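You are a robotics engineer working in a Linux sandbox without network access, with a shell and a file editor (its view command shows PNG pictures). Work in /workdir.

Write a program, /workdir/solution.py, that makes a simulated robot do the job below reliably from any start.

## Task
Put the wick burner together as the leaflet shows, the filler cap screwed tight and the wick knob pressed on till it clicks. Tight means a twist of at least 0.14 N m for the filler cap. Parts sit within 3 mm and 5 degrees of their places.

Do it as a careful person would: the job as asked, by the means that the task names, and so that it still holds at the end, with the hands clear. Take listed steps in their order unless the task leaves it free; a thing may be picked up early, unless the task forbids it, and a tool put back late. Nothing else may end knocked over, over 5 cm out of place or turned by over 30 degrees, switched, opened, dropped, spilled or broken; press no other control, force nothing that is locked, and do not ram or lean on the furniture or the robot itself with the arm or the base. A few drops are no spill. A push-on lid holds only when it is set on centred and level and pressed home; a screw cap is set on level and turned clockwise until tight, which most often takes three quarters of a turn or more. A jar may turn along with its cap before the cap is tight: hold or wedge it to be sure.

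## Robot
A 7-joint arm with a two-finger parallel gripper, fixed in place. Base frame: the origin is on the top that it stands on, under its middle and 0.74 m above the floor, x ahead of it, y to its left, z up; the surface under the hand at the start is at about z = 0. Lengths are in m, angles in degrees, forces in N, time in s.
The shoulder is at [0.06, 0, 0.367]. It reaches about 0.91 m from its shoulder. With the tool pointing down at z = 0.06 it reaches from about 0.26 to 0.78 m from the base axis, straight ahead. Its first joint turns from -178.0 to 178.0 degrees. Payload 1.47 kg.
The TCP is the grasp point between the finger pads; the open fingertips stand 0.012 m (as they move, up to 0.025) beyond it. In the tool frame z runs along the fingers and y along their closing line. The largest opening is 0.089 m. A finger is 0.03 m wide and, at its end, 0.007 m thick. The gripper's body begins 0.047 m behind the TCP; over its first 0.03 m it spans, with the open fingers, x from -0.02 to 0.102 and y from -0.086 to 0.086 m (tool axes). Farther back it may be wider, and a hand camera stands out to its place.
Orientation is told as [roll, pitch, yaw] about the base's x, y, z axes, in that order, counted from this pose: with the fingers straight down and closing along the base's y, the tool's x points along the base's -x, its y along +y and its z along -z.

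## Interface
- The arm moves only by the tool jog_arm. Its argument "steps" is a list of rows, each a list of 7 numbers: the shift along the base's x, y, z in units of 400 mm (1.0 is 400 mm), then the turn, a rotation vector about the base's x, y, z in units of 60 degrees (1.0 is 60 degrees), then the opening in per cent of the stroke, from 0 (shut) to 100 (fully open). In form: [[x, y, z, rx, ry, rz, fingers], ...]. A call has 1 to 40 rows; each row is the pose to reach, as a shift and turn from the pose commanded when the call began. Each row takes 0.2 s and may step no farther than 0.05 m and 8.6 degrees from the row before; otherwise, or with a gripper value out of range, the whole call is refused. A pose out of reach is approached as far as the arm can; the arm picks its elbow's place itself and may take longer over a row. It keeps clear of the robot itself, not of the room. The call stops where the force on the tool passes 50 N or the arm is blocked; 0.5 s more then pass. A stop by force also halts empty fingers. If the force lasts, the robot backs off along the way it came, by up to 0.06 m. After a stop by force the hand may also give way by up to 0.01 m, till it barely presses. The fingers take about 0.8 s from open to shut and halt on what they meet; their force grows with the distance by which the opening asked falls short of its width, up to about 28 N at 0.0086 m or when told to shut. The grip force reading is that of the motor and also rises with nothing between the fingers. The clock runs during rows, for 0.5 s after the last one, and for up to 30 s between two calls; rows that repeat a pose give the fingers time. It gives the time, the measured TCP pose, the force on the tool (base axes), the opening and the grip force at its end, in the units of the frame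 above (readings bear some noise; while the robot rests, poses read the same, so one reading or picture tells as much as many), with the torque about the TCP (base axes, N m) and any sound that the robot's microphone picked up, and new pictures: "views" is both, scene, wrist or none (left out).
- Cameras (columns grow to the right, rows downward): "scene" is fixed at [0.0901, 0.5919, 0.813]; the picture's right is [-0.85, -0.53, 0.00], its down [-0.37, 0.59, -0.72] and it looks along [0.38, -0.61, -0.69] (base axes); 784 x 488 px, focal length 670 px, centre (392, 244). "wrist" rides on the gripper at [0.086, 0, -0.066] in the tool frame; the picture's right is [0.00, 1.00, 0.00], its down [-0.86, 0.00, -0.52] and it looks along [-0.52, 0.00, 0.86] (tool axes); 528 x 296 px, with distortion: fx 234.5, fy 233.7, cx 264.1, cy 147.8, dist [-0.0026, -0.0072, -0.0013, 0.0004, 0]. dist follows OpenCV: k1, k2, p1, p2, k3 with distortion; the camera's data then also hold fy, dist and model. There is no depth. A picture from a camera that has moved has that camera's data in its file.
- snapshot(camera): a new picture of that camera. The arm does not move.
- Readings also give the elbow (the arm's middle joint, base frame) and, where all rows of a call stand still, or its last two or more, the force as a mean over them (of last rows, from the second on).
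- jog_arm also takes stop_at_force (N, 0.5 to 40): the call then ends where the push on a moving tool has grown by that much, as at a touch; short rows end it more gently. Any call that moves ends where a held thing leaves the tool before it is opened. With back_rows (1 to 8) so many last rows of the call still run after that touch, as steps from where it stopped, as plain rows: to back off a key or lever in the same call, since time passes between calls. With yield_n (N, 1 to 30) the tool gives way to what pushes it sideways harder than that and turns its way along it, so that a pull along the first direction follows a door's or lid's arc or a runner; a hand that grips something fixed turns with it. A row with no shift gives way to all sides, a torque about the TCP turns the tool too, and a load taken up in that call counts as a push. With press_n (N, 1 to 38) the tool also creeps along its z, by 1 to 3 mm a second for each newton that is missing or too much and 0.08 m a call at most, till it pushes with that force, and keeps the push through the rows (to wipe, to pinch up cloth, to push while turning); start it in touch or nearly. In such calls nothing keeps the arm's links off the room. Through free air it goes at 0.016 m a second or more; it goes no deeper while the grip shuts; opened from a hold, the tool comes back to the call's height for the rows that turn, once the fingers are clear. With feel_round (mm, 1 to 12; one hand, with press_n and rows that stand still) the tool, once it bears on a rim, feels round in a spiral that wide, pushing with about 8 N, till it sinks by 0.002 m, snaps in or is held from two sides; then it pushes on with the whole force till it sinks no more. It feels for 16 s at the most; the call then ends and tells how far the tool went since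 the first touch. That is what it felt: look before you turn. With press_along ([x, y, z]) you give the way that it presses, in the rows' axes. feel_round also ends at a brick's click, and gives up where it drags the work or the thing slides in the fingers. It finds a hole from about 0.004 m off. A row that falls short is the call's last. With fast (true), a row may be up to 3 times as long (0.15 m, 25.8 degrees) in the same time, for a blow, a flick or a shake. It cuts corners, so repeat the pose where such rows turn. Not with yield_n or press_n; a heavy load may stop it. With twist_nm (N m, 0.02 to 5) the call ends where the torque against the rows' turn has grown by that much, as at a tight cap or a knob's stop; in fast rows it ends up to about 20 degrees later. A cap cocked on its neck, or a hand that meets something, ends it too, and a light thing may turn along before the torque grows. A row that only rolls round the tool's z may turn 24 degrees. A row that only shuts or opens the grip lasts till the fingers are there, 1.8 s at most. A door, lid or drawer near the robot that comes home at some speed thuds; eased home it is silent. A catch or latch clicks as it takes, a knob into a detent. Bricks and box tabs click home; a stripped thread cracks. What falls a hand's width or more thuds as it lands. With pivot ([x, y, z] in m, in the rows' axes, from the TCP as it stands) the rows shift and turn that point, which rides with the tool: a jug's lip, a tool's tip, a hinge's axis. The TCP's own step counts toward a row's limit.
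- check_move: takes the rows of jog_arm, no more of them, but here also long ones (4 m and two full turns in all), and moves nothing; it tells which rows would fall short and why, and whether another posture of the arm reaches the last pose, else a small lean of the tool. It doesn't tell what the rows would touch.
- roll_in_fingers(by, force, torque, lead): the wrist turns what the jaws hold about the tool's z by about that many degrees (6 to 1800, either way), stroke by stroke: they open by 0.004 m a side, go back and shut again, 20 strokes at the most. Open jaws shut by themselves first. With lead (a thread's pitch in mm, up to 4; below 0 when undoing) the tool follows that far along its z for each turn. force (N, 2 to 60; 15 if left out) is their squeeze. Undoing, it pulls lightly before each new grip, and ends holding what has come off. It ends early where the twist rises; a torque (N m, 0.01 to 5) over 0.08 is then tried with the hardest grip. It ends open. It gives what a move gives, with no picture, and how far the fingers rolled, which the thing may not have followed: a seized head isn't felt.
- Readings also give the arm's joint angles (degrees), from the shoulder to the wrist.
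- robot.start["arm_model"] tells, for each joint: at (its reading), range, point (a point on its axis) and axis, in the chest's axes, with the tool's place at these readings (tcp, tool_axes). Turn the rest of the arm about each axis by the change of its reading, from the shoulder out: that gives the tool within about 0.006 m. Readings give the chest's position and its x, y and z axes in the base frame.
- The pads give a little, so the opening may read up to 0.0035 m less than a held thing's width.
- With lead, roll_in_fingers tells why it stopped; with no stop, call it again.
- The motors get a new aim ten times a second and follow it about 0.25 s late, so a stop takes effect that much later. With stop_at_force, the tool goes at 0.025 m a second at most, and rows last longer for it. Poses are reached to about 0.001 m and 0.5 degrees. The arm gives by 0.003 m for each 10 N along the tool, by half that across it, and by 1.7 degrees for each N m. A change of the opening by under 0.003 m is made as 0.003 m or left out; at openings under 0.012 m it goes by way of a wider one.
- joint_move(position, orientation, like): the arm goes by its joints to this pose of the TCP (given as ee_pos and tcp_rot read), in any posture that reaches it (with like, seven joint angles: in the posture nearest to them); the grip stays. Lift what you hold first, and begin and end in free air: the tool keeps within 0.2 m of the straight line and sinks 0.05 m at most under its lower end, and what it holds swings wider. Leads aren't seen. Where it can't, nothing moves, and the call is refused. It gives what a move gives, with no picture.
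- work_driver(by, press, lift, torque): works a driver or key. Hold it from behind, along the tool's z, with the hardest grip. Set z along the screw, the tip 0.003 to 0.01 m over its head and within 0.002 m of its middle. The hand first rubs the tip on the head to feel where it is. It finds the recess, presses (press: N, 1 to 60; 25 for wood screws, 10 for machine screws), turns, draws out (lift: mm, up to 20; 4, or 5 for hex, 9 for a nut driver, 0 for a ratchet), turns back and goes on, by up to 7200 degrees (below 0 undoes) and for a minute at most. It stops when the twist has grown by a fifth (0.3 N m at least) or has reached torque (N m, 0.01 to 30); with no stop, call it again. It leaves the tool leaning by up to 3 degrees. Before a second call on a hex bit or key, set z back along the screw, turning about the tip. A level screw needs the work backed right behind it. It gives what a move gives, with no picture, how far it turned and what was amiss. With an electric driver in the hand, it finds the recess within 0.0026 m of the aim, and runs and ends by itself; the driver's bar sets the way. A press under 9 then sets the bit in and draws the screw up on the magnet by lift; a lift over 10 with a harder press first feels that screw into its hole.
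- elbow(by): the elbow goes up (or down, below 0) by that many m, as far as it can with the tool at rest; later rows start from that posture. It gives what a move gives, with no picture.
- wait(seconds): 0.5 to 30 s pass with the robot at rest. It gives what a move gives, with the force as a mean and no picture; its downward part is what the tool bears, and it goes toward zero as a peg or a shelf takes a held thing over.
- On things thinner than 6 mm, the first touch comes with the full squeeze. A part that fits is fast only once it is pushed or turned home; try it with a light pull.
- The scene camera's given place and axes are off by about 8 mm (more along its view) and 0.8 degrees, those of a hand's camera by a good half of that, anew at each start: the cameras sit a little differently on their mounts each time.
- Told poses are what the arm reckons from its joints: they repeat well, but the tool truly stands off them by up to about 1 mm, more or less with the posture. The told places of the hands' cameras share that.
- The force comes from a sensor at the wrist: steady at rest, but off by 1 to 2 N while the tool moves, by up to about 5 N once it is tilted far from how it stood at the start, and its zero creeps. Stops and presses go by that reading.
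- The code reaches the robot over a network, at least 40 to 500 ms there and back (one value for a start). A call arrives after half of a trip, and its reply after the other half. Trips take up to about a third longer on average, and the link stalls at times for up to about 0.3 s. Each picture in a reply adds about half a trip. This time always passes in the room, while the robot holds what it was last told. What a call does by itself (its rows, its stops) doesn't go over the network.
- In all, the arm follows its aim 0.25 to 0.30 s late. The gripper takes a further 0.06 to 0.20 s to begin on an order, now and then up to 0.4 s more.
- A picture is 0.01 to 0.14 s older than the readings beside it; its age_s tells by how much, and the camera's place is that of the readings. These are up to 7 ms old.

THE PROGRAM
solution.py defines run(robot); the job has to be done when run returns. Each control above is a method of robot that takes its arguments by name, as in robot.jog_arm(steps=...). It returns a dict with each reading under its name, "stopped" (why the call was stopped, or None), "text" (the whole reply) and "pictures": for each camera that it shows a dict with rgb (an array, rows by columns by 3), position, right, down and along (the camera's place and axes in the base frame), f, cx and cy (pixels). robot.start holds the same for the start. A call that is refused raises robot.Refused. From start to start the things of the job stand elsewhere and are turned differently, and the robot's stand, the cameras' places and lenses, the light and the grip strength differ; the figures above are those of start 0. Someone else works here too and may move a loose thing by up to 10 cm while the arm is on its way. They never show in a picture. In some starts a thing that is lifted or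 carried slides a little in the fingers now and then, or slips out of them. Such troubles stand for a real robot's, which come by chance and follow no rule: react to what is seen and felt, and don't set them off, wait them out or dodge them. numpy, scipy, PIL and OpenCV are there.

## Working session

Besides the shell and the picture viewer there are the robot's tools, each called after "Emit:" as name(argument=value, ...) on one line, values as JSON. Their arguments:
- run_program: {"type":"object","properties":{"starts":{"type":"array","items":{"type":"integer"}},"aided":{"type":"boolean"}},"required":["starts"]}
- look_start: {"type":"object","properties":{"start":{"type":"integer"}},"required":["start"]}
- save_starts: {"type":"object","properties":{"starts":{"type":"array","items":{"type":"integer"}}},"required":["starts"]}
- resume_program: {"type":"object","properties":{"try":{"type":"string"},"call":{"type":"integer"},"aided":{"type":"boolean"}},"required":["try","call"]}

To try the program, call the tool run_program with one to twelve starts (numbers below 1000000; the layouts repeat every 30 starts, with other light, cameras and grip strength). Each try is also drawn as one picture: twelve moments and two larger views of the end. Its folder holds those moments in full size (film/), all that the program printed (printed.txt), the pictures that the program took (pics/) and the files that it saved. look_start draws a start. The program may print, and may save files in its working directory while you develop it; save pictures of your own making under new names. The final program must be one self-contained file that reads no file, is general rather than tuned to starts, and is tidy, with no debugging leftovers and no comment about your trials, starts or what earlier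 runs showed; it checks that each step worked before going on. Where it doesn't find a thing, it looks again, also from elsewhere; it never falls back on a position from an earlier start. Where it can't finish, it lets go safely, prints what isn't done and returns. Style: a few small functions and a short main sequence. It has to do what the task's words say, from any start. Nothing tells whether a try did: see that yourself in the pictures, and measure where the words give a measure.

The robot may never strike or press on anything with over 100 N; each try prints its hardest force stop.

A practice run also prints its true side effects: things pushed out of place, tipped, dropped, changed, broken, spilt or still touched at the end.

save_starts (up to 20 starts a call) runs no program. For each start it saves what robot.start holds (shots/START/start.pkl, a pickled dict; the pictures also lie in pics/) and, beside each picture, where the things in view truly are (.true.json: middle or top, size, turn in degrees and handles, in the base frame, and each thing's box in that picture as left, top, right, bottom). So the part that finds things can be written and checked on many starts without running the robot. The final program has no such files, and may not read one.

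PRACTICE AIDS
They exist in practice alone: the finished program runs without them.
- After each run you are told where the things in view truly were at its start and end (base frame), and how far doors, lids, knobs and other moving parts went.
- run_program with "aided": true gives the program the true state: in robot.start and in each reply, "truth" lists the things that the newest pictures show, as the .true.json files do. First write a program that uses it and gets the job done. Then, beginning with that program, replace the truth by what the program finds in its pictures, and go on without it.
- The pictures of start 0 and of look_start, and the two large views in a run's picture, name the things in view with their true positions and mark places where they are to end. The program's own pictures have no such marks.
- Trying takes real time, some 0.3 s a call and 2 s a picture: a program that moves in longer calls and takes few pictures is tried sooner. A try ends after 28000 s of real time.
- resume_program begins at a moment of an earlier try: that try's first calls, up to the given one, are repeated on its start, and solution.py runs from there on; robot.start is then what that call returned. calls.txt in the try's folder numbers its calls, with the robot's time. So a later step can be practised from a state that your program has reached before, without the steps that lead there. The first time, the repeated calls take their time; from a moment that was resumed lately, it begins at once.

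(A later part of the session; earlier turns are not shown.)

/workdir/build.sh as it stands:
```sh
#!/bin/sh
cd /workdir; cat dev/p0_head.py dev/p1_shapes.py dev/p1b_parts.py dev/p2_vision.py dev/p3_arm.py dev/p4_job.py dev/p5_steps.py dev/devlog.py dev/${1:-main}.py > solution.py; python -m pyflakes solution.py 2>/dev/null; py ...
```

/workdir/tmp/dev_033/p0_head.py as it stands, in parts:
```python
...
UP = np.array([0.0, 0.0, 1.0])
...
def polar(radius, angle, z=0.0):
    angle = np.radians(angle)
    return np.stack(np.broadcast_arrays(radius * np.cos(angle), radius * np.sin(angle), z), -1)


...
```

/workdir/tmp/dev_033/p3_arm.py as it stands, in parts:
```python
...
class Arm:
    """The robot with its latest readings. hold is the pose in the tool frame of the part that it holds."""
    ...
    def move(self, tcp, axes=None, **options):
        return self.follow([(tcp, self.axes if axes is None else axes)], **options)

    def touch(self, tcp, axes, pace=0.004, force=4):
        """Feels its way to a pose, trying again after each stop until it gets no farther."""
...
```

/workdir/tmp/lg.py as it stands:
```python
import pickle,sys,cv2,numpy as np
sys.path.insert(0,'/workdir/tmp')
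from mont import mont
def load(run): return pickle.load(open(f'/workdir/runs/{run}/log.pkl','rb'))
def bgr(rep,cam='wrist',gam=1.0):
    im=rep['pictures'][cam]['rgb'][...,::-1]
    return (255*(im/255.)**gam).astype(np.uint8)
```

Emit:
run_program(starts=[156,157,158,159,160,161,162,163,164,165,166,167])

```text
start 156: the program ran to its end; ended at 1354 s after 686 calls; force stops 0; side effects: none; picture: runs/035_start156/film.png
truly, at the start (base frame, m): stove tank middle [0.287, -0.402, 0.086], turned 135.0 degrees; stove wick middle [0.259, -0.197, 0.025], turned 133.0 degrees; stove wick middle [0.234, -0.171, 0.025], turned 133.0 degrees; stove wick middle [0.209, -0.145, 0.025], turned 133.0 degrees; stove wick middle [0.233, -0.222, 0.025], turned 133.0 degrees; stove wick middle [0.208, -0.196, 0.025], turned 133.0 degrees; stove wick middle [0.183, -0.17, 0.025], turned 133.0 degrees; narrow burner sleeve middle [0.497, -0.372, 0.036], turned 168.0 degrees; flame spreader middle [0.515, -0.565, 0.012], turned 136.0 degrees; wide burner sleeve middle [0.382, -0.56, 0.039], turned 129.0 degrees; wind shield middle [0.131, -0.283, 0.049], turned 123.0 degrees; pan support middle [0.448, -0.738, 0.013], turned 124.0 degrees; filler cap middle [0.606, -0.618, 0.009], turned 102.0 degrees; wick knob middle [0.101, -0.157, 0.011], turned 146.0 degrees; wick holder middle [0.221, -0.183, 0.011], turned 133.0 degrees
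truly, at the end (base frame, m): stove tank middle [0.287, -0.401, 0.086], turned 134.0 degrees; stove wick middle [0.296, -0.369, 0.081], turned 125.0 degrees; stove wick middle [0.278, -0.433, 0.081], turned 128.0 degrees; stove wick middle [0.311, -0.425, 0.081], turned 8.0 degrees; stove wick middle [0.32, -0.393, 0.081], turned 49.0 degrees; narrow burner sleeve middle [0.288, -0.401, 0.094], turned 140.0 degrees; flame spreader middle [0.288, -0.402, 0.135], turned 136.0 degrees; wide burner sleeve middle [0.288, -0.4, 0.097], turned 120.0 degrees; wind shield middle [0.288, -0.401, 0.101], turned -137.0 degrees; pan support middle [0.283, -0.405, 0.173], turned 134.0 degrees; wick knob middle [0.349, -0.341, 0.069], turned 46.0 degrees; wick holder middle [0.221, -0.183, 0.011], turned 133.0 degrees; leaflet middle [0.031, -0.51, 0.133], turned 140.0 degrees

start 157: the program ran to its end; ended at 1255 s after 653 calls; force stops 0; side effects: none; picture: runs/035_start157/film.png
truly, at the start (base frame, m): stove tank middle [0.507, -0.041, 0.086], turned -172.0 degrees; stove wick middle [0.33, 0.038, 0.025], turned -170.0 degrees; stove wick middle [0.294, 0.032, 0.025], turned -170.0 degrees; stove wick middle [0.259, 0.026, 0.025], turned -170.0 degrees; stove wick middle [0.336, 0.002, 0.025], turned -170.0 degrees; stove wick middle [0.3, -0.004, 0.025], turned -170.0 degrees; stove wick middle [0.265, -0.01, 0.025], turned -170.0 degrees; narrow burner sleeve middle [0.701, 0.009, 0.036], turned -175.0 degrees; flame spreader middle [0.708, 0.084, 0.012], turned -175.0 degrees; wide burner sleeve middle [0.697, -0.1, 0.039], turned -173.0 degrees; wind shield middle [0.286, -0.158, 0.049], turned -173.0 degrees; pan support middle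 [0.864, -0.231, 0.013], turned -165.0 degrees; filler cap middle [0.841, -0.091, 0.009], turned -141.0 degrees; wick knob middle [0.179, -0.107, 0.011], turned 158.0 degrees; leaflet middle [0.362, -0.375, 0.133], turned 173.0 degrees; wick holder middle [0.297, 0.014, 0.011], turned -170.0 degrees
truly, at the end (base frame, m): stove tank middle [0.506, -0.041, 0.086], turned -172.0 degrees; stove wick middle [0.487, -0.014, 0.081], turned 178.0 degrees; stove wick middle [0.527, -0.067, 0.081], turned -163.0 degrees; stove wick middle [0.539, -0.037, 0.081], turned 27.0 degrees; stove wick middle [0.519, -0.01, 0.081], turned 53.0 degrees; narrow burner sleeve middle [0.507, -0.04, 0.094], turned 166.0 degrees; flame spreader middle [0.507, -0.041, 0.135], turned 174.0 degrees; wide burner sleeve middle [0.506, -0.04, 0.097], turned 179.0 degrees; wind shield middle [0.506, -0.041, 0.101], turned 124.0 degrees; pan support middle [0.508, -0.048, 0.173], turned -173.0 degrees; wick knob middle [0.495, 0.044, 0.069], turned 78.0 degrees; wick holder middle [0.297, 0.014, 0.011], turned -170.0 degrees
pan support: it is out of reach
pan support: the pan support has slipped away

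start 158: the program ran to its end; ended at 1379 s after 789 calls; force stops 0; side effects: none; picture: runs/035_start158/film.png
truly, at the start (base frame, m): stove tank middle [0.51, -0.084, 0.086], turned 179.0 degrees; stove wick middle [0.336, -0.004, 0.025], turned 148.0 degrees; stove wick middle [0.306, 0.016, 0.025], turned 148.0 degrees; stove wick middle [0.276, 0.035, 0.025], turned 148.0 degrees; stove wick middle [0.317, -0.034, 0.025], turned 148.0 degrees; stove wick middle [0.287, -0.015, 0.025], turned 148.0 degrees; stove wick middle [0.256, 0.005, 0.025], turned 148.0 degrees; narrow burner sleeve middle [0.67, 0.063, 0.036], turned 171.0 degrees; flame spreader middle [0.751, 0.065, 0.012], turned 168.0 degrees; wide burner sleeve middle [0.684, -0.089, 0.039], turned 179.0 degrees; wind shield middle [0.303, -0.154, 0.049], turned 179.0 degrees; pan support middle [0.836, -0.211, 0.013], turned 172.0 degrees; filler cap middle [0.848, 0.068, 0.009], turned 161.0 degrees; wick knob middle [0.151, -0.092, 0.011], turned 170.0 degrees; wick holder middle [0.296, 0.0, 0.011], turned 148.0 degrees
truly, at the end (base frame, m): stove tank middle [0.51, -0.085, 0.086], turned 179.0 degrees; stove wick middle [0.494, -0.057, 0.081], turned -170.0 degrees; stove wick middle [0.526, -0.115, 0.081], turned 46.0 degrees; stove wick middle [0.543, -0.086, 0.081], turned 9.0 degrees; stove wick middle [0.527, -0.058, 0.081], turned -12.0 degrees; narrow burner sleeve middle [0.511, -0.085, 0.094], turned 133.0 degrees; flame spreader middle [0.51, -0.086, 0.135], turned 148.0 degrees; wide burner sleeve middle [0.51, -0.086, 0.097], turned 159.0 degrees; wind shield middle [0.51, -0.086, 0.101], turned 164.0 degrees; pan support middle [0.51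, -0.092, 0.173], turned 178.0 degrees; wick knob middle [0.512, 0.001, 0.069], turned -81.0 degrees; wick holder middle [0.297, 0.0, 0.011], turned 148.0 degrees
wind shield: it does not meet its seat
wind shield: it does not meet its seat

start 159: the program ran to its end; ended at 1213 s after 661 calls; force stops 0; side effects: none; picture: runs/035_start159/film.png
truly, at the start (base frame, m): stove tank middle [0.496, -0.108, 0.086], turned 174.0 degrees; stove wick middle [0.339, 0.014, 0.025], turned 174.0 degrees; stove wick middle [0.303, 0.017, 0.025], turned 174.0 degrees; stove wick middle [0.267, 0.021, 0.025], turned 174.0 degrees; stove wick middle [0.335, -0.022, 0.025], turned 174.0 degrees; stove wick middle [0.299, -0.019, 0.025], turned 174.0 degrees; stove wick middle [0.263, -0.015, 0.025], turned 174.0 degrees; narrow burner sleeve middle [0.546, 0.075, 0.036], turned -148.0 degrees; flame spreader middle [0.644, 0.1, 0.012], turned -174.0 degrees; wide burner sleeve middle [0.678, -0.098, 0.039], turned 177.0 degrees; wind shield middle [0.267, -0.157, 0.049], turned 170.0 degrees; pan support middle [0.837, -0.227, 0.013], turned 171.0 degrees; filler cap middle [0.755, 0.113, 0.009], turned -175.0 degrees; wick knob middle [0.153, -0.032, 0.011], turned -176.0 degrees; wick holder middle [0.301, -0.001, 0.011], turned 174.0 degrees
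truly, at the end (base frame, m): stove tank middle [0.495, -0.108, 0.086], turned 173.0 degrees; stove wick middle [0.515, -0.081, 0.081], turned 8.0 degrees; stove wick middle [0.529, -0.112, 0.081], turned 9.0 degrees; stove wick middle [0.509, -0.139, 0.081], turned 176.0 degrees; stove wick middle [0.482, -0.077, 0.081], turned 158.0 degrees; narrow burner sleeve middle [0.496, -0.109, 0.094], turned -118.0 degrees; flame spreader middle [0.496, -0.108, 0.135], turned 155.0 degrees; wide burner sleeve middle [0.496, -0.108, 0.097], turned 176.0 degrees; wind shield middle [0.496, -0.108, 0.101], turned -170.0 degrees; pan support middle [0.494, -0.115, 0.173], turned 173.0 degrees; filler cap middle [0.416, -0.142, 0.062], turned 175.0 degrees; wick knob middle [0.505, -0.023, 0.069], turned -177.0 degrees; wick holder middle [0.301, 0.0, 0.011], turned 174.0 degrees; leaflet middle [0.361, -0.38, 0.133], turned 173.0 degrees
narrow sleeve: it does not meet its seat

start 160: the program ran to its end; ended at 1312 s after 603 calls; force stops 0; side effects: none; picture: runs/035_start160/film.png
truly, at the start (base frame, m): stove tank middle [0.493, -0.059, 0.086], turned 175.0 degrees; stove wick middle [0.31, 0.078, 0.025], turned -157.0 degrees; stove wick middle [0.277, 0.063, 0.025], turned -157.0 degrees; stove wick middle [0.244, 0.049, 0.025], turned -157.0 degrees; stove wick middle [0.325, 0.045, 0.025], turned -157.0 degrees; stove wick middle [0.292, 0.03, 0.025], turned -157.0 degrees; stove wick middle [0.259, 0.016, 0.025], turned -157.0 degrees; narrow burner sleeve middle [0.67, 0.086, 0.036], turned 170.0 degrees; flame spreader middle [0.771, 0.009, 0.012], turned 154.0 degrees; wide burner sleeve middle [0.679, -0.109, 0.039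], turned 168.0 degrees; wind shield middle [0.295, -0.157, 0.049], turned -173.0 degrees; pan support middle [0.862, -0.163, 0.013], turned -178.0 degrees; filler cap middle [0.889, 0.027, 0.009], turned -179.0 degrees; wick knob middle [0.157, -0.081, 0.011], turned 177.0 degrees; leaflet middle [0.344, -0.352, 0.133], turned 178.0 degrees; wick holder middle [0.285, 0.047, 0.011], turned -157.0 degrees
truly, at the end (base frame, m): stove tank middle [0.493, -0.059, 0.086], turned 175.0 degrees; stove wick middle [0.512, -0.031, 0.081], turned -31.0 degrees; stove wick middle [0.526, -0.062, 0.081], turned 39.0 degrees; stove wick middle [0.507, -0.089, 0.081], turned -171.0 degrees; stove wick middle [0.479, -0.029, 0.081], turned 178.0 degrees; narrow burner sleeve middle [0.493, -0.058, 0.094], turned 129.0 degrees; flame spreader middle [0.493, -0.058, 0.135], turned 144.0 degrees; wide burner sleeve middle [0.494, -0.059, 0.097], turned 147.0 degrees; wind shield middle [0.494, -0.058, 0.101], turned -54.0 degrees; pan support middle [0.492, -0.065, 0.173], turned 175.0 degrees; wick knob middle [0.5, 0.027, 0.069], turned -14.0 degrees; wick holder middle [0.284, 0.047, 0.011], turned -157.0 degrees

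start 161: the program ran to its end; ended at 1086 s after 580 calls; force stops 0; side effects: none; picture: runs/035_start161/film.png
truly, at the start (base frame, m): stove tank middle [0.507, -0.087, 0.086], turned 178.0 degrees; stove wick middle [0.345, 0.074, 0.025], turned 175.0 degrees; stove wick middle [0.31, 0.077, 0.025], turned 175.0 degrees; stove wick middle [0.274, 0.081, 0.025], turned 175.0 degrees; stove wick middle [0.342, 0.038, 0.025], turned 175.0 degrees; stove wick middle [0.306, 0.042, 0.025], turned 175.0 degrees; stove wick middle [0.27, 0.045, 0.025], turned 175.0 degrees; narrow burner sleeve middle [0.567, 0.072, 0.036], turned -157.0 degrees; flame spreader middle [0.767, 0.054, 0.012], turned 169.0 degrees; wide burner sleeve middle [0.686, -0.152, 0.039], turned 175.0 degrees; wind shield middle [0.298, -0.197, 0.049], turned 178.0 degrees; pan support middle [0.884, -0.139, 0.013], turned -168.0 degrees; filler cap middle [0.845, 0.104, 0.009], turned 179.0 degrees; wick knob middle [0.266, -0.048, 0.011], turned -149.0 degrees; wick holder middle [0.308, 0.06, 0.011], turned 175.0 degrees
truly, at the end (base frame, m): stove tank middle [0.507, -0.087, 0.086], turned 177.0 degrees; stove wick middle [0.492, -0.058, 0.081], turned 152.0 degrees; stove wick middle [0.522, -0.116, 0.081], turned -169.0 degrees; stove wick middle [0.54, -0.088, 0.081], turned 12.0 degrees; stove wick middle [0.525, -0.059, 0.081], turned 12.0 degrees; narrow burner sleeve middle [0.507, -0.088, 0.094], turned 162.0 degrees; flame spreader middle [0.508, -0.087, 0.135], turned 148.0 degrees; wide burner sleeve middle [0.507, -0.087, 0.097], turned -176.0 degrees; wind shield middle [0.507, -0.086, 0.101], turned 179.0 degrees; pan support middle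 [0.506, -0.094, 0.173], turned 177.0 degrees; wick knob middle [0.511, -0.001, 0.069], turned -139.0 degrees; wick holder middle [0.308, 0.06, 0.011], turned 175.0 degrees

start 162: the program ran to its end; ended at 962 s after 538 calls; force stops 0; side effects: none; picture: runs/035_start162/film.png
truly, at the start (base frame, m): stove tank middle [0.532, -0.161, 0.086], turned 136.0 degrees; stove wick middle [0.436, -0.017, 0.025], turned 132.0 degrees; stove wick middle [0.412, 0.01, 0.025], turned 132.0 degrees; stove wick middle [0.388, 0.036, 0.025], turned 132.0 degrees; stove wick middle [0.409, -0.041, 0.025], turned 132.0 degrees; stove wick middle [0.385, -0.015, 0.025], turned 132.0 degrees; stove wick middle [0.361, 0.012, 0.025], turned 132.0 degrees; narrow burner sleeve middle [0.673, -0.255, 0.036], turned 130.0 degrees; flame spreader middle [0.754, -0.196, 0.012], turned 116.0 degrees; wide burner sleeve middle [0.575, -0.373, 0.039], turned 130.0 degrees; wind shield middle [0.275, -0.104, 0.049], turned 128.0 degrees; pan support middle [0.656, -0.566, 0.013], turned 120.0 degrees; filler cap middle [0.681, -0.343, 0.009], turned 117.0 degrees; wick knob middle [0.498, 0.077, 0.011], turned 140.0 degrees; leaflet middle [0.252, -0.406, 0.133], turned 137.0 degrees; wick holder middle [0.398, -0.002, 0.011], turned 132.0 degrees
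truly, at the end (base frame, m): stove tank middle [0.532, -0.161, 0.086], turned 135.0 degrees; stove wick middle [0.501, -0.17, 0.081], turned 18.0 degrees; stove wick middle [0.508, -0.139, 0.081], turned 37.0 degrees; stove wick middle [0.541, -0.13, 0.081], turned 89.0 degrees; narrow burner sleeve middle [0.533, -0.161, 0.094], turned 80.0 degrees; flame spreader middle [0.533, -0.162, 0.135], turned 116.0 degrees; wide burner sleeve middle [0.532, -0.162, 0.097], turned 149.0 degrees; wind shield middle [0.533, -0.162, 0.101], turned 119.0 degrees; pan support middle [0.528, -0.165, 0.173], turned 135.0 degrees; filler cap middle [0.449, -0.14, 0.062], turned 123.0 degrees; wick knob middle [0.593, -0.1, 0.069], turned 170.0 degrees; wick holder middle [0.399, -0.003, 0.011], turned 132.0 degrees

start 163: the program ran to its end; ended at 1049 s after 551 calls; force stops 0; side effects: none; picture: runs/035_start163/film.png
truly, at the start (base frame, m): stove tank middle [0.456, 0.26, 0.086], turned 179.0 degrees; stove wick middle [0.273, 0.349, 0.025], turned 169.0 degrees; stove wick middle [0.237, 0.357, 0.025], turned 169.0 degrees; stove wick middle [0.202, 0.364, 0.025], turned 169.0 degrees; stove wick middle [0.266, 0.314, 0.025], turned 169.0 degrees; stove wick middle [0.23, 0.321, 0.025], turned 169.0 degrees; stove wick middle [0.195, 0.328, 0.025], turned 169.0 degrees; narrow burner sleeve middle [0.573, 0.433, 0.036], turned -156.0 degrees; flame spreader middle [0.715, 0.399, 0.012], turned 148.0 degrees; wide burner sleeve middle [0.649, 0.25, 0.039], turned -173.0 degrees; wind shield middle [0.243, 0.166, 0.049], turned -167.0 degrees; pan support middle [0.732, 0.088, 0.013], turned -170.0 degrees; filler cap middle [0.738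, 0.272, 0.009], turned 168.0 degrees; wick knob middle [0.233, 0.443, 0.011], turned 162.0 degrees; wick holder middle [0.234, 0.339, 0.011], turned 169.0 degrees
truly, at the end (base frame, m): stove tank middle [0.456, 0.261, 0.086], turned 179.0 degrees; stove wick middle [0.474, 0.289, 0.081], turned 146.0 degrees; stove wick middle [0.49, 0.261, 0.081], turned -152.0 degrees; stove wick middle [0.424, 0.262, 0.081], turned 76.0 degrees; stove wick middle [0.44, 0.29, 0.081], turned 114.0 degrees; narrow burner sleeve middle [0.456, 0.261, 0.094], turned -137.0 degrees; flame spreader middle [0.456, 0.262, 0.135], turned -63.0 degrees; wide burner sleeve middle [0.456, 0.262, 0.097], turned -163.0 degrees; wind shield middle [0.457, 0.262, 0.101], turned -168.0 degrees; pan support middle [0.457, 0.255, 0.173], turned 179.0 degrees; filler cap middle [0.381, 0.22, 0.062], turned -48.0 degrees; wick knob middle [0.458, 0.347, 0.069], turned 171.0 degrees; wick holder middle [0.234, 0.339, 0.011], turned 169.0 degrees; leaflet middle [0.394, -0.066, 0.133], turned 178.0 degrees

start 164: the program ran to its end; ended at 990 s after 542 calls; force stops 0; side effects: none; picture: runs/035_start164/film.png
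truly, at the start (base frame, m): stove tank middle [0.503, -0.087, 0.086], turned 177.0 degrees; stove wick middle [0.341, 0.103, 0.025], turned 176.0 degrees; stove wick middle [0.305, 0.106, 0.025], turned 176.0 degrees; stove wick middle [0.269, 0.108, 0.025], turned 176.0 degrees; stove wick middle [0.339, 0.067, 0.025], turned 176.0 degrees; stove wick middle [0.303, 0.07, 0.025], turned 176.0 degrees; stove wick middle [0.267, 0.072, 0.025], turned 176.0 degrees; narrow burner sleeve middle [0.696, 0.002, 0.036], turned 166.0 degrees; flame spreader middle [0.669, 0.098, 0.012], turned -179.0 degrees; wide burner sleeve middle [0.685, -0.113, 0.039], turned 179.0 degrees; wind shield middle [0.25, -0.122, 0.049], turned 164.0 degrees; pan support middle [0.859, -0.194, 0.013], turned 155.0 degrees; filler cap middle [0.775, 0.064, 0.009], turned 166.0 degrees; wick knob middle [0.26, -0.006, 0.011], turned -156.0 degrees; leaflet middle [0.475, -0.366, 0.133], turned 171.0 degrees; wick holder middle [0.304, 0.088, 0.011], turned 176.0 degrees
truly, at the end (base frame, m): stove tank middle [0.503, -0.087, 0.086], turned 177.0 degrees; stove wick middle [0.488, -0.059, 0.081], turned 153.0 degrees; stove wick middle [0.518, -0.117, 0.081], turned -177.0 degrees; stove wick middle [0.535, -0.089, 0.081], turned 13.0 degrees; stove wick middle [0.52, -0.06, 0.081], turned 14.0 degrees; narrow burner sleeve middle [0.503, -0.087, 0.094], turned 135.0 degrees; flame spreader middle [0.503, -0.088, 0.135], turned 160.0 degrees; wide burner sleeve middle [0.503, -0.088, 0.097], turned 159.0 degrees; wind shield middle [0.502, -0.088, 0.101], turned -165.0 degrees; pan support middle [0.502, -0.094, 0.173], turned 177.0 degrees; wick knob middle [0.507, -0.002, 0.069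], turned 164.0 degrees; wick holder middle [0.304, 0.088, 0.011], turned 176.0 degrees; leaflet middle [0.475, -0.366, 0.133], turned 171.0 degrees

start 165: the program ran to its end; ended at 1154 s after 623 calls; force stops 0; side effects: none; picture: runs/035_start165/film.png
truly, at the start (base frame, m): stove tank middle [0.516, -0.029, 0.086], turned -179.0 degrees; stove wick middle [0.318, 0.085, 0.025], turned -179.0 degrees; stove wick middle [0.282, 0.084, 0.025], turned -179.0 degrees; stove wick middle [0.246, 0.083, 0.025], turned -179.0 degrees; stove wick middle [0.318, 0.049, 0.025], turned -179.0 degrees; stove wick middle [0.282, 0.048, 0.025], turned -179.0 degrees; stove wick middle [0.246, 0.047, 0.025], turned -179.0 degrees; narrow burner sleeve middle [0.665, -0.025, 0.036], turned -179.0 degrees; flame spreader middle [0.709, 0.087, 0.012], turned -169.0 degrees; wide burner sleeve middle [0.691, -0.132, 0.039], turned 179.0 degrees; wind shield middle [0.256, -0.156, 0.049], turned 163.0 degrees; pan support middle [0.853, -0.18, 0.013], turned -169.0 degrees; filler cap middle [0.828, 0.066, 0.009], turned 172.0 degrees; wick knob middle [0.157, 0.028, 0.011], turned -160.0 degrees; wick holder middle [0.282, 0.066, 0.011], turned -179.0 degrees; leaflet middle [0.466, -0.382, 0.133], turned -176.0 degrees
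truly, at the end (base frame, m): stove tank middle [0.517, -0.029, 0.086], turned -179.0 degrees; stove wick middle [0.534, 0.0, 0.081], turned -47.0 degrees; stove wick middle [0.55, -0.029, 0.081], turned 15.0 degrees; stove wick middle [0.534, -0.057, 0.081], turned 175.0 degrees; stove wick middle [0.501, 0.0, 0.081], turned 162.0 degrees; narrow burner sleeve middle [0.518, -0.028, 0.094], turned 171.0 degrees; flame spreader middle [0.518, -0.029, 0.135], turned 166.0 degrees; wide burner sleeve middle [0.518, -0.028, 0.097], turned -168.0 degrees; wind shield middle [0.516, -0.028, 0.101], turned -166.0 degrees; pan support middle [0.518, -0.035, 0.173], turned -179.0 degrees; wick knob middle [0.516, 0.057, 0.069], turned 35.0 degrees; wick holder middle [0.282, 0.066, 0.011], turned -179.0 degrees

start 166: the program ran to its end; ended at 1021 s after 563 calls; force stops 0; side effects: none; picture: runs/035_start166/film.png
truly, at the start (base frame, m): stove tank middle [0.501, -0.061, 0.086], turned 177.0 degrees; stove wick middle [0.346, 0.043, 0.025], turned 157.0 degrees; stove wick middle [0.313, 0.057, 0.025], turned 157.0 degrees; stove wick middle [0.28, 0.071, 0.025], turned 157.0 degrees; stove wick middle [0.332, 0.01, 0.025], turned 157.0 degrees; stove wick middle [0.299, 0.024, 0.025], turned 157.0 degrees; stove wick middle [0.266, 0.038, 0.025], turned 157.0 degrees; narrow burner sleeve middle [0.661, 0.01, 0.036], turned -172.0 degrees; flame spreader middle [0.755, 0.087, 0.012], turned -159.0 degrees; wide burner sleeve middle [0.684, -0.09, 0.039], turned 176.0 degrees; wind shield middle [0.267, -0.186, 0.049], turned 172.0 degrees; pan support middle [0.751, -0.258, 0.013], turned 169.0 degrees; filler cap middle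 [0.889, -0.027, 0.009], turned 171.0 degrees; wick knob middle [0.272, -0.069, 0.011], turned -158.0 degrees; wick holder middle [0.306, 0.041, 0.011], turned 157.0 degrees
truly, at the end (base frame, m): stove tank middle [0.501, -0.01, 0.086], turned 176.0 degrees; stove wick middle [0.483, -0.037, 0.081], turned -157.0 degrees; stove wick middle [0.516, -0.039, 0.081], turned -176.0 degrees; stove wick middle [0.534, -0.012, 0.081], turned 23.0 degrees; stove wick middle [0.519, 0.018, 0.081], turned -78.0 degrees; narrow burner sleeve middle [0.502, -0.01, 0.094], turned -173.0 degrees; flame spreader middle [0.503, -0.01, 0.135], turned -170.0 degrees; wide burner sleeve middle [0.502, -0.009, 0.097], turned -176.0 degrees; wind shield middle [0.501, -0.009, 0.101], turned -58.0 degrees; pan support middle [0.501, -0.016, 0.173], turned 176.0 degrees; filler cap middle [0.424, -0.048, 0.062], turned 41.0 degrees; wick knob middle [0.507, 0.076, 0.069], turned 161.0 degrees; wick holder middle [0.306, 0.041, 0.011], turned 157.0 degrees
filler cap: it does not stand on the table

start 167: the program ran to its end; ended at 1463 s after 658 calls; force stops 1, the hardest at 50 N; side effects: none; picture: runs/035_start167/film.png
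truly, at the start (base frame, m): stove tank middle [0.494, -0.042, 0.086], turned 177.0 degrees; stove wick middle [0.336, 0.069, 0.025], turned -175.0 degrees; stove wick middle [0.3, 0.066, 0.025], turned -175.0 degrees; stove wick middle [0.264, 0.063, 0.025], turned -175.0 degrees; stove wick middle [0.339, 0.033, 0.025], turned -175.0 degrees; stove wick middle [0.303, 0.03, 0.025], turned -175.0 degrees; stove wick middle [0.267, 0.027, 0.025], turned -175.0 degrees; narrow burner sleeve middle [0.668, -0.024, 0.036], turned 168.0 degrees; flame spreader middle [0.722, 0.081, 0.012], turned 174.0 degrees; wide burner sleeve middle [0.67, -0.126, 0.039], turned -177.0 degrees; wind shield middle [0.265, -0.136, 0.049], turned 158.0 degrees; pan support middle [0.88, -0.159, 0.013], turned -149.0 degrees; filler cap middle [0.792, 0.033, 0.009], turned 153.0 degrees; wick knob middle [0.149, -0.036, 0.011], turned -177.0 degrees; leaflet middle [0.438, -0.402, 0.133], turned -171.0 degrees; wick holder middle [0.301, 0.048, 0.011], turned -175.0 degrees
truly, at the end (base frame, m): stove tank middle [0.507, 0.026, 0.086], turned 175.0 degrees; stove wick middle [0.526, 0.053, 0.081], turned 12.0 degrees; stove wick middle [0.54, 0.023, 0.081], turned 12.0 degrees; stove wick middle [0.521, -0.004, 0.081], turned 155.0 degrees; stove wick middle [0.488, -0.002, 0.081], turned 135.0 degrees; stove wick middle [0.475, 0.028, 0.081], turned 162.0 degrees; stove wick middle [0.493, 0.055, 0.081], turned -169.0 degrees; narrow burner sleeve middle [0.668, -0.024, 0.036], turned 168.0 degrees; flame spreader middle [0.722, 0.081, 0.012], turned 174.0 degrees; wide burner sleeve middle [0.67, -0.126, 0.039], turned -177.0 degrees; wind shield middle [0.265, -0.136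, 0.049], turned 158.0 degrees; pan support middle [0.88, -0.159, 0.013], turned -149.0 degrees; filler cap middle [0.429, -0.011, 0.068], turned -40.0 degrees; wick knob middle [0.149, -0.036, 0.011], turned -177.0 degrees; leaflet middle [0.438, -0.402, 0.133], turned -171.0 degrees; wick holder middle [0.301, 0.048, 0.011], turned -175.0 degrees
filler cap: the filler cap has slipped away
filler cap: the filler cap is not to be seen
filler cap: stopped in row 5: the force on the tool passed its limit at 50 N (the readings are from after the stop); the commanded pose is now the measured one
filler cap: the filler cap is not to be seen
filler cap: the filler cap is not to be seen
filler cap: the filler cap is not to be seen
filler cap: the filler cap is not to be seen
filler cap: stopped in row 3: the held thing left the tool; the commanded pose is now the measured one
Not done: filler cap, wick knob, narrow sleeve, wide sleeve, flame spreader, wind shield, pan support (the filler cap could not be fitted)
```

```bash
cd /workdir && ls runs/035_start167 runs/035_start167/pics | head -30; wc -l runs/035_start167/calls.txt; sed -n 300,460p runs/035_start167/calls.txt | cut -c1-200
```

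```text
runs/035_start167:
calls.txt
film
film.png
pics
printed.txt
solution.py

runs/035_start167/pics:
000_scene.json
000_scene.png
000_wrist.json
000_wrist.png
005_wrist.json
005_wrist.png
008_wrist.json
008_wrist.png
010_wrist.json
010_wrist.png
014_wrist.json
014_wrist.png
018_wrist.json
018_wrist.png
022_wrist.json
022_wrist.png
026_wrist.json
026_wrist.png
029_wrist.json
029_wrist.png
033_wrist.json
658 runs/035_start167/calls.txt
300 573.9 s jog_arm
301 575.5 s jog_arm
302 576.4 s jog_arm
303 577.6 s jog_arm
304 579.6 s jog_arm
305 580.9 s jog_arm
306 581.9 s jog_arm
307 584.0 s jog_arm
308 585.5 s jog_arm
309 587.4 s jog_arm
310 589.8 s jog_arm
311 594.1 s jog_arm
312 596.6 s jog_arm
313 596.8 s check_move
314 598.8 s jog_arm
315 598.9 s snapshot
316 600.6 s check_move
317 605.0 s jog_arm
318 607.0 s jog_arm
319 607.1 s snapshot
320 607.4 s check_move
321 611.8 s jog_arm
322 613.5 s jog_arm
323 613.7 s snapshot
324 614.0 s check_move
325 618.3 s jog_arm
326 621.4 s jog_arm
327 621.6 s snapshot
328 621.9 s check_move
329 626.2 s jog_arm
330 628.1 s jog_arm
331 628.3 s snapshot
332 629.5 s check_move
333 633.8 s jog_arm
334 638.1 s jog_arm
335 639.1 s jog_arm
336 639.2 s snapshot
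337 643.3 s jog_arm
338 643.4 s snapshot
339 647.9 s jog_arm
340 649.4 s jog_arm
341 649.6 s snapshot
342 653.8 s jog_arm
343 654.0 s snapshot
344 658.2 s jog_arm
345 658.3 s snapshot
346 662.6 s jog_arm
347 662.7 s snapshot
348 680.2 s jog_arm
349 682.2 s joint_move
350 682.4 s check_move
351 686.7 s jog_arm
352 687.9 s jog_arm
353 688.0 s snapshot
354 693.6 s jog_arm
355 695.5 s jog_arm
356 695.7 s snapshot
357 700.1 s jog_arm
358 701.6 s jog_arm
359 701.9 s snapshot
360 706.1 s jog_arm
361 706.2 s snapshot
362 710.5 s jog_arm
363 710.6 s snapshot
364 715.0 s jog_arm
365 716.2 s jog_arm
366 716.3 s snapshot
367 729.8 s check_move
368 734.1 s jog_arm
369 734.3 s snapshot
370 735.8 s check_move
371 740.1 s jog_arm
372 743.5 s jog_arm
373 743.6 s snapshot
374 743.9 s check_move
375 748.3 s jog_arm
376 750.0 s jog_arm
377 750.2 s snapshot
378 750.7 s check_move
379 755.0 s jog_arm
380 756.3 s jog_arm
381 756.5 s snapshot
382 756.8 s check_move
383 761.1 s jog_arm
384 763.5 s jog_arm
385 763.6 s snapshot
386 763.9 s check_move
387 768.3 s jog_arm
388 770.2 s jog_arm
389 770.4 s snapshot
390 772.9 s jog_arm
391 775.2 s jog_arm
392 779.5 s jog_arm
393 782.1 s jog_arm
394 783.8 s joint_move
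395 784.0 s check_move
396 786.1 s jog_arm
397 786.3 s snapshot
398 788.1 s check_move
399 792.4 s jog_arm
400 795.8 s jog_arm
401 795.9 s snapshot
402 796.2 s check_move
403 800.5 s jog_arm
404 803.5 s jog_arm
405 803.6 s snapshot
406 803.9 s check_move
407 808.3 s jog_arm
408 812.6 s jog_arm
409 814.5 s jog_arm
410 815.8 s jog_arm
411 818.1 s jog_arm
412 822.4 s jog_arm
413 825.0 s jog_arm
414 825.2 s check_move
415 829.0 s jog_arm
416 829.1 s snapshot
417 831.1 s check_move
418 831.3 s check_move
419 831.5 s check_move
420 835.8 s jog_arm
421 839.5 s jog_arm
422 839.7 s snapshot
423 840.1 s check_move
424 844.4 s jog_arm
425 848.8 s jog_arm
426 851.8 s jog_arm
427 852.1 s snapshot
428 853.0 s check_move
429 853.2 s check_move
430 857.7 s jog_arm
431 862.0 s jog_arm
432 864.9 s jog_arm
433 865.1 s snapshot
434 870.9 s jog_arm
435 871.1 s snapshot
436 875.7 s jog_arm
437 877.2 s jog_arm
438 877.4 s snapshot
439 881.6 s jog_arm
440 881.7 s snapshot
441 886.0 s jog_arm
442 886.3 s snapshot
443 890.5 s jog_arm
444 890.7 s snapshot
445 909.3 s jog_arm
446 911.1 s joint_move
447 911.3 s check_move
448 915.6 s jog_arm
449 916.6 s jog_arm
450 916.7 s snapshot
451 922.5 s jog_arm
452 925.0 s jog_arm
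453 925.2 s snapshot
454 929.6 s jog_arm
455 931.1 s jog_arm
456 931.3 s snapshot
457 935.5 s jog_arm
458 935.7 s snapshot
459 939.9 s jog_arm
460 940.1 s snapshot
```

View /workdir/runs/035_start167/film.png

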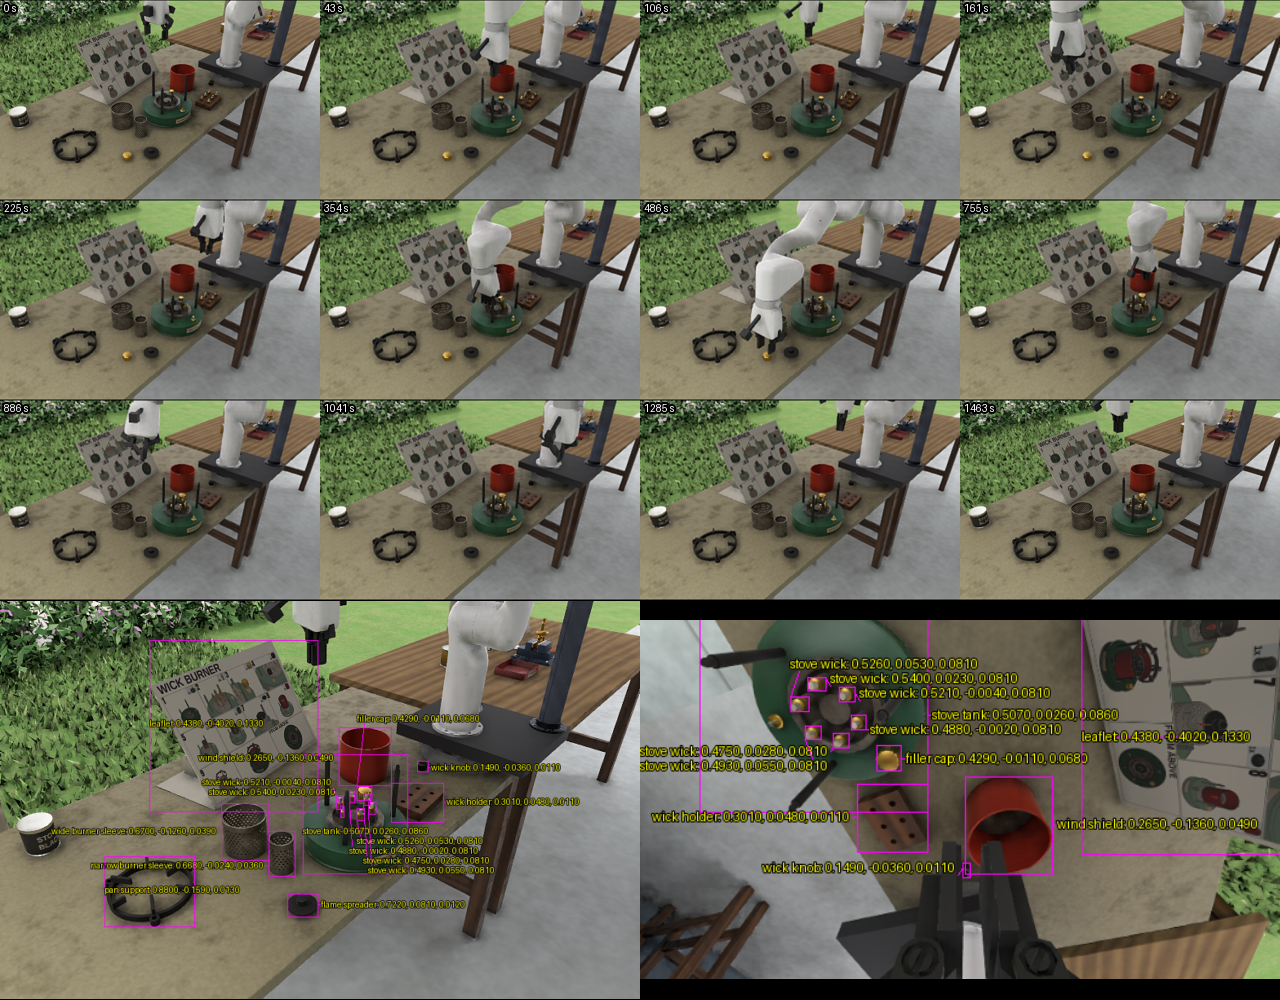

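```bash
cd /workdir && sed -n 262,316p runs/035_start167/calls.txt | tr '\n' ';'; echo; ls runs/035_start167/pics | grep png | tr '\n' ' '; cat runs/035_start167/pics/315_wrist.json; cat tmp/pv.py
```

```text
262 522.9 s jog_arm;263 524.0 s jog_arm;264 525.6 s jog_arm;265 527.1 s jog_arm;266 528.0 s jog_arm;267 529.1 s jog_arm;268 530.9 s jog_arm;269 532.3 s jog_arm;270 533.2 s jog_arm;271 534.3 s jog_arm;272 536.1 s jog_arm;273 537.6 s jog_arm;274 538.5 s jog_arm;275 539.8 s jog_arm;276 541.3 s jog_arm;277 542.8 s jog_arm;278 543.8 s jog_arm;279 545.1 s jog_arm;280 546.7 s jog_arm;281 548.0 s jog_arm;282 548.9 s jog_arm;283 550.0 s jog_arm;284 552.2 s jog_arm;285 553.6 s jog_arm;286 554.5 s jog_arm;287 555.8 s jog_arm;288 557.7 s jog_arm;289 559.1 s jog_arm;290 560.0 s jog_arm;291 561.1 s jog_arm;292 562.8 s jog_arm;293 564.1 s jog_arm;294 565.0 s jog_arm;295 566.2 s jog_arm;296 568.1 s jog_arm;297 569.6 s jog_arm;298 570.5 s jog_arm;299 571.9 s jog_arm;300 573.9 s jog_arm;301 575.5 s jog_arm;302 576.4 s jog_arm;303 577.6 s jog_arm;304 579.6 s jog_arm;305 580.9 s jog_arm;306 581.9 s jog_arm;307 584.0 s jog_arm;308 585.5 s jog_arm;309 587.4 s jog_arm;310 589.8 s jog_arm;311 594.1 s jog_arm;312 596.6 s jog_arm;313 596.8 s check_move;314 598.8 s jog_arm;315 598.9 s snapshot;316 600.6 s check_move;
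000_scene.png 000_wrist.png 005_wrist.png 008_wrist.png 010_wrist.png 014_wrist.png 018_wrist.png 022_wrist.png 026_wrist.png 029_wrist.png 033_wrist.png 037_wrist.png 041_wrist.png 044_wrist.png 046_wrist.png 049_wrist.png 055_wrist.png 060_wrist.png 064_wrist.png 069_wrist.png 073_wrist.png 078_wrist.png 082_wrist.png 086_wrist.png 091_wrist.png 095_wrist.png 105_wrist.png 109_wrist.png 118_wrist.png 123_wrist.png 126_wrist.png 136_wrist.png 139_wrist.png 149_wrist.png 153_wrist.png 156_wrist.png 166_wrist.png 169_wrist.png 178_wrist.png 183_wrist.png 186_wrist.png 196_wrist.png 199_wrist.png 208_wrist.png 212_wrist.png 215_wrist.png 224_wrist.png 228_wrist.png 238_wrist.png 244_wrist.png 247_wrist.png 256_wrist.png 260_wrist.png 269_wrist.png 275_wrist.png 279_wrist.png 289_wrist.png 293_wrist.png 358_wrist.png 363_wrist.png 367_wrist.png 371_wrist.png 375_wrist.png 381_wrist.png 383_wrist.png 386_wrist.png 388_wrist.png 390_wrist.png 392_wrist.png 399_wrist.png 402_wrist.png 405_wrist.png 407_wrist.png 409_wrist.png 413_wrist.png 416_wrist.png 420_wrist.png 424_wrist.png 429_wrist.png 433_wrist.png 437_wrist.png 445_wrist.png 450_wrist.png 454_wrist.png 465_wrist.png 472_wrist.png 477_wrist.png 483_wrist.png 485_wrist.png 488_wrist.png 490_wrist.png 493_wrist.png 495_wrist.png 501_wrist.png 504_wrist.png 507_wrist.png 510_wrist.png 512_wrist.png 515_wrist.png 520_wrist.png 529_wrist.png 533_wrist.png 535_wrist.png 538_wrist.png 540_wrist.png 542_wrist.png 544_wrist.png 549_wrist.png 552_wrist.png 555_wrist.png 557_wrist.png 559_wrist.png 562_wrist.png 569_wrist.png 573_wrist.png 577_wrist.png 581_wrist.png 585_wrist.png 593_wrist.png 596_wrist.png 599_wrist.png 602_wrist.png 604_wrist.png 606_wrist.png 608_wrist.png 614_wrist.png 617_wrist.png 621_wrist.png 623_wrist.png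 625_wrist.png 628_wrist.png 633_wrist.png 640_wrist.png 644_wrist.png 647_wrist.png 650_wrist.png 652_wrist.png 654_wrist.png 656_wrist.png 661_wrist.png 664_wrist.png 667_wrist.png 669_wrist.png 672_wrist.png 675_wrist.png 681_wrist.png 685_wrist.png 689_wrist.png 693_wrist.png 697_wrist.png 706_wrist.png 709_wrist.png 713_wrist.png # usage: pv.py run:call[,call..] ...  -> montage of wrist pictures
import sys; sys.path.insert(0,'/workdir/tmp')
from lg import *
ims=[]
for a in sys.argv[1:]:
    run,cs=a.split(':'); L=load(run)
    for c in cs.split(','):
        t,r=min([(t,r) for t,r in L if isinstance(r,dict) and 'call' in r],key=lambda e:abs(e[1]['call']-int(c)))
        im=bgr(r,gam=.75).copy(); cv2.putText(im,'%s #%d %s'%(run[9:],r['call'],t),(3,12),0,.45,(0,255,255),1); ims.append(im)
n=3 if len(ims)>4 or len(ims)==3 else 2
while len(ims)%n: ims.append(ims[0]*0)
cv2.imwrite('/workdir/tmp/a.png',np.vstack([np.hstack(ims[k:k+n]) for k in range(0,len(ims),n)]))cat: runs/035_start167/pics/315_wrist.json: No such file or directory
```

```bash
cd /workdir && python - <<'E'
import cv2,numpy as np
ims=[]
for n in (256,260,269,275,279,289,293,358,363):
    im=cv2.imread(f'runs/035_start167/pics/{n:03d}_wrist.png'); cv2.putText(im,str(n),(3,14),0,.5,(0,255,255),1); ims.append(im)
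cv2.imwrite('tmp/a.png',np.vstack([np.hstack(ims[k:k+3]) for k in (0,3,6)]))
E
cat runs/035_start167/pics/293_wrist.json; sed -n 225,262p runs/035_start167/calls.txt | tr '\n' ';'; ls runs/035_start167/film
```

```text
{"position": [0.3682, -0.0439, 0.2624], "right": [-0.4357, 0.9, -0.0007], "down": [0.8281, 0.4012, 0.3915], "along": [0.3526, 0.17, -0.9201], "f": 234.5, "cx": 264.1, "cy": 147.8, "fy": 233.7, "dist": [-0.0026, -0.0072, -0.0013, 0.0004, 0], "model": "radial", "age_s": 0.069}225 456.2 s jog_arm;226 457.6 s jog_arm;227 459.2 s jog_arm;228 460.7 s jog_arm;229 462.0 s jog_arm;230 462.3 s snapshot;231 466.9 s jog_arm;232 469.0 s jog_arm;233 470.4 s joint_move;234 470.6 s check_move;235 475.0 s jog_arm;236 475.1 s snapshot;237 477.7 s check_move;238 482.8 s jog_arm;239 484.8 s jog_arm;240 484.9 s snapshot;241 486.3 s jog_arm;242 490.0 s jog_arm;243 491.7 s jog_arm;244 493.2 s jog_arm;245 494.6 s jog_arm;246 494.8 s check_move;247 499.2 s jog_arm;248 500.6 s jog_arm;249 500.7 s snapshot;250 501.4 s check_move;251 505.7 s jog_arm;252 507.9 s jog_arm;253 508.0 s snapshot;254 509.8 s jog_arm;255 513.3 s jog_arm;256 515.4 s jog_arm;257 516.6 s jog_arm;258 517.6 s jog_arm;259 518.8 s jog_arm;260 520.7 s jog_arm;261 522.0 s jog_arm;262 522.9 s jog_arm;00_0s.png
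01_43s.png
02_106s.png
03_161s.png
04_225s.png
05_354s.png
06_486s.png
07_755s.png
08_886s.png
09_1041s.png
10_1285s.png
11_1463s.png
```

View /workdir/tmp/a.png

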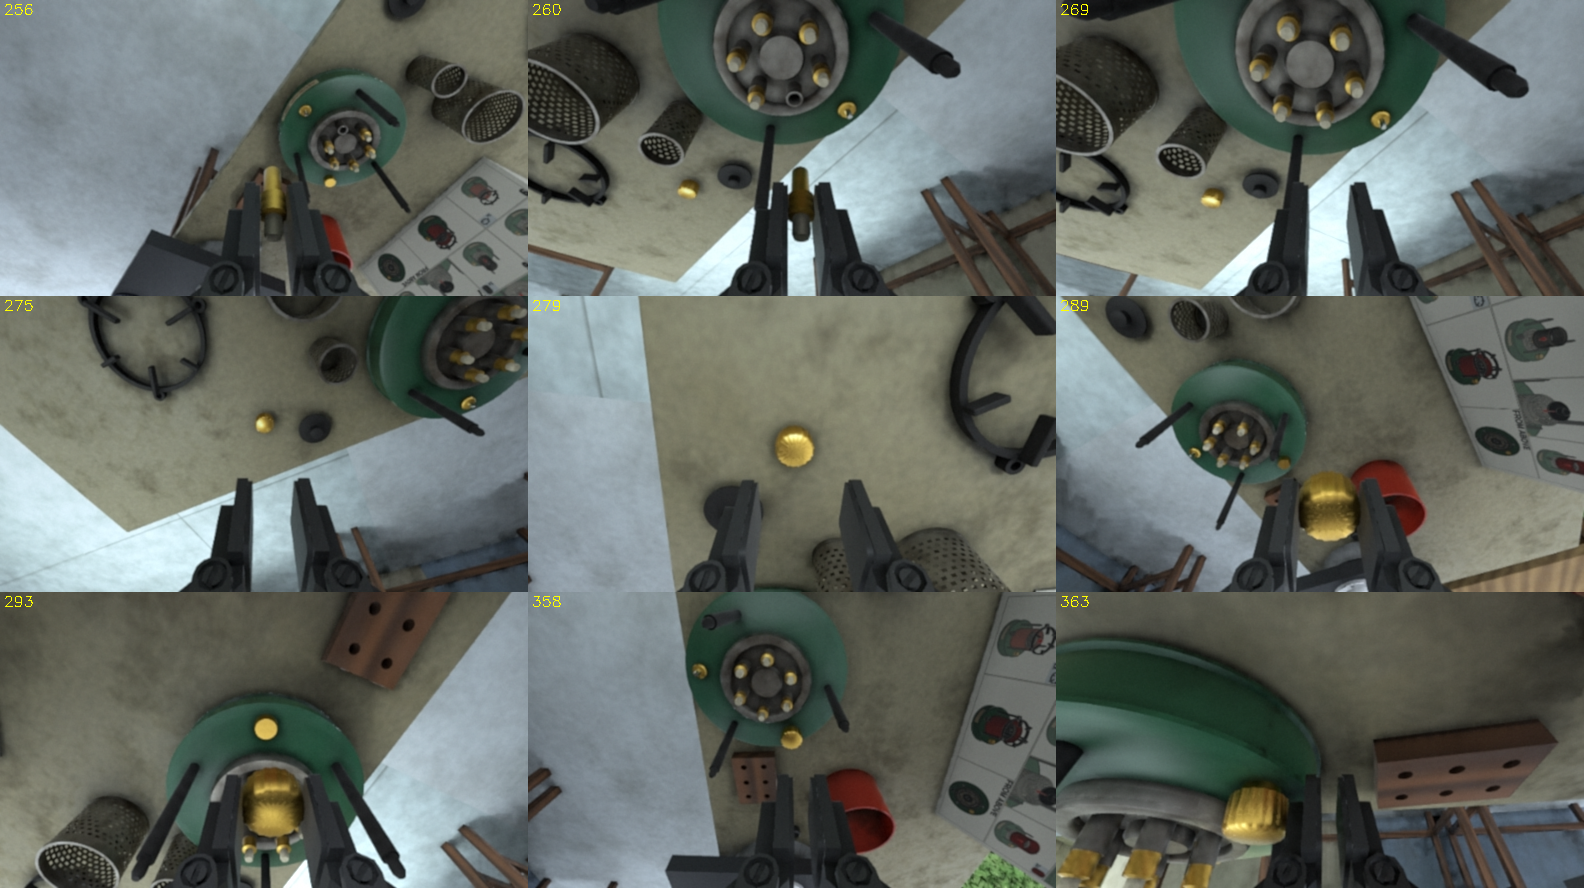

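```bash
cd /workdir && cat > dev/e15.py <<'E'


def run(robot):
    arm = Arm(robot)
    print(robot.start["text"])
    def show():
        rep = robot.snapshot(camera="wrist")
        for t in rep["truth"]:
            if t["name"] in ("filler cap", "stove tank"): print(t)
        print(arm.tcp, arm.reply["force"], arm.reply["finger_gap"], arm.reply["grip_force"])
    show()
    tcp, axes = arm.tcp, arm.axes
    for shift in (np.zeros(3), *polar(0.0016, range(0, 360, 120)), np.zeros(3)):
        arm.move(arm.tcp + 0.006 * UP, pace=0.008)
        arm.move(tcp + shift + 0.006 * UP, axes, pace=0.004, rest=1, stop_at_force=4)
        arm.touch(tcp + shift - 0.012 * UP, axes, pace=0.001)
        print(shift); show()
E
./build.sh e15
```

```text
(no output)
```

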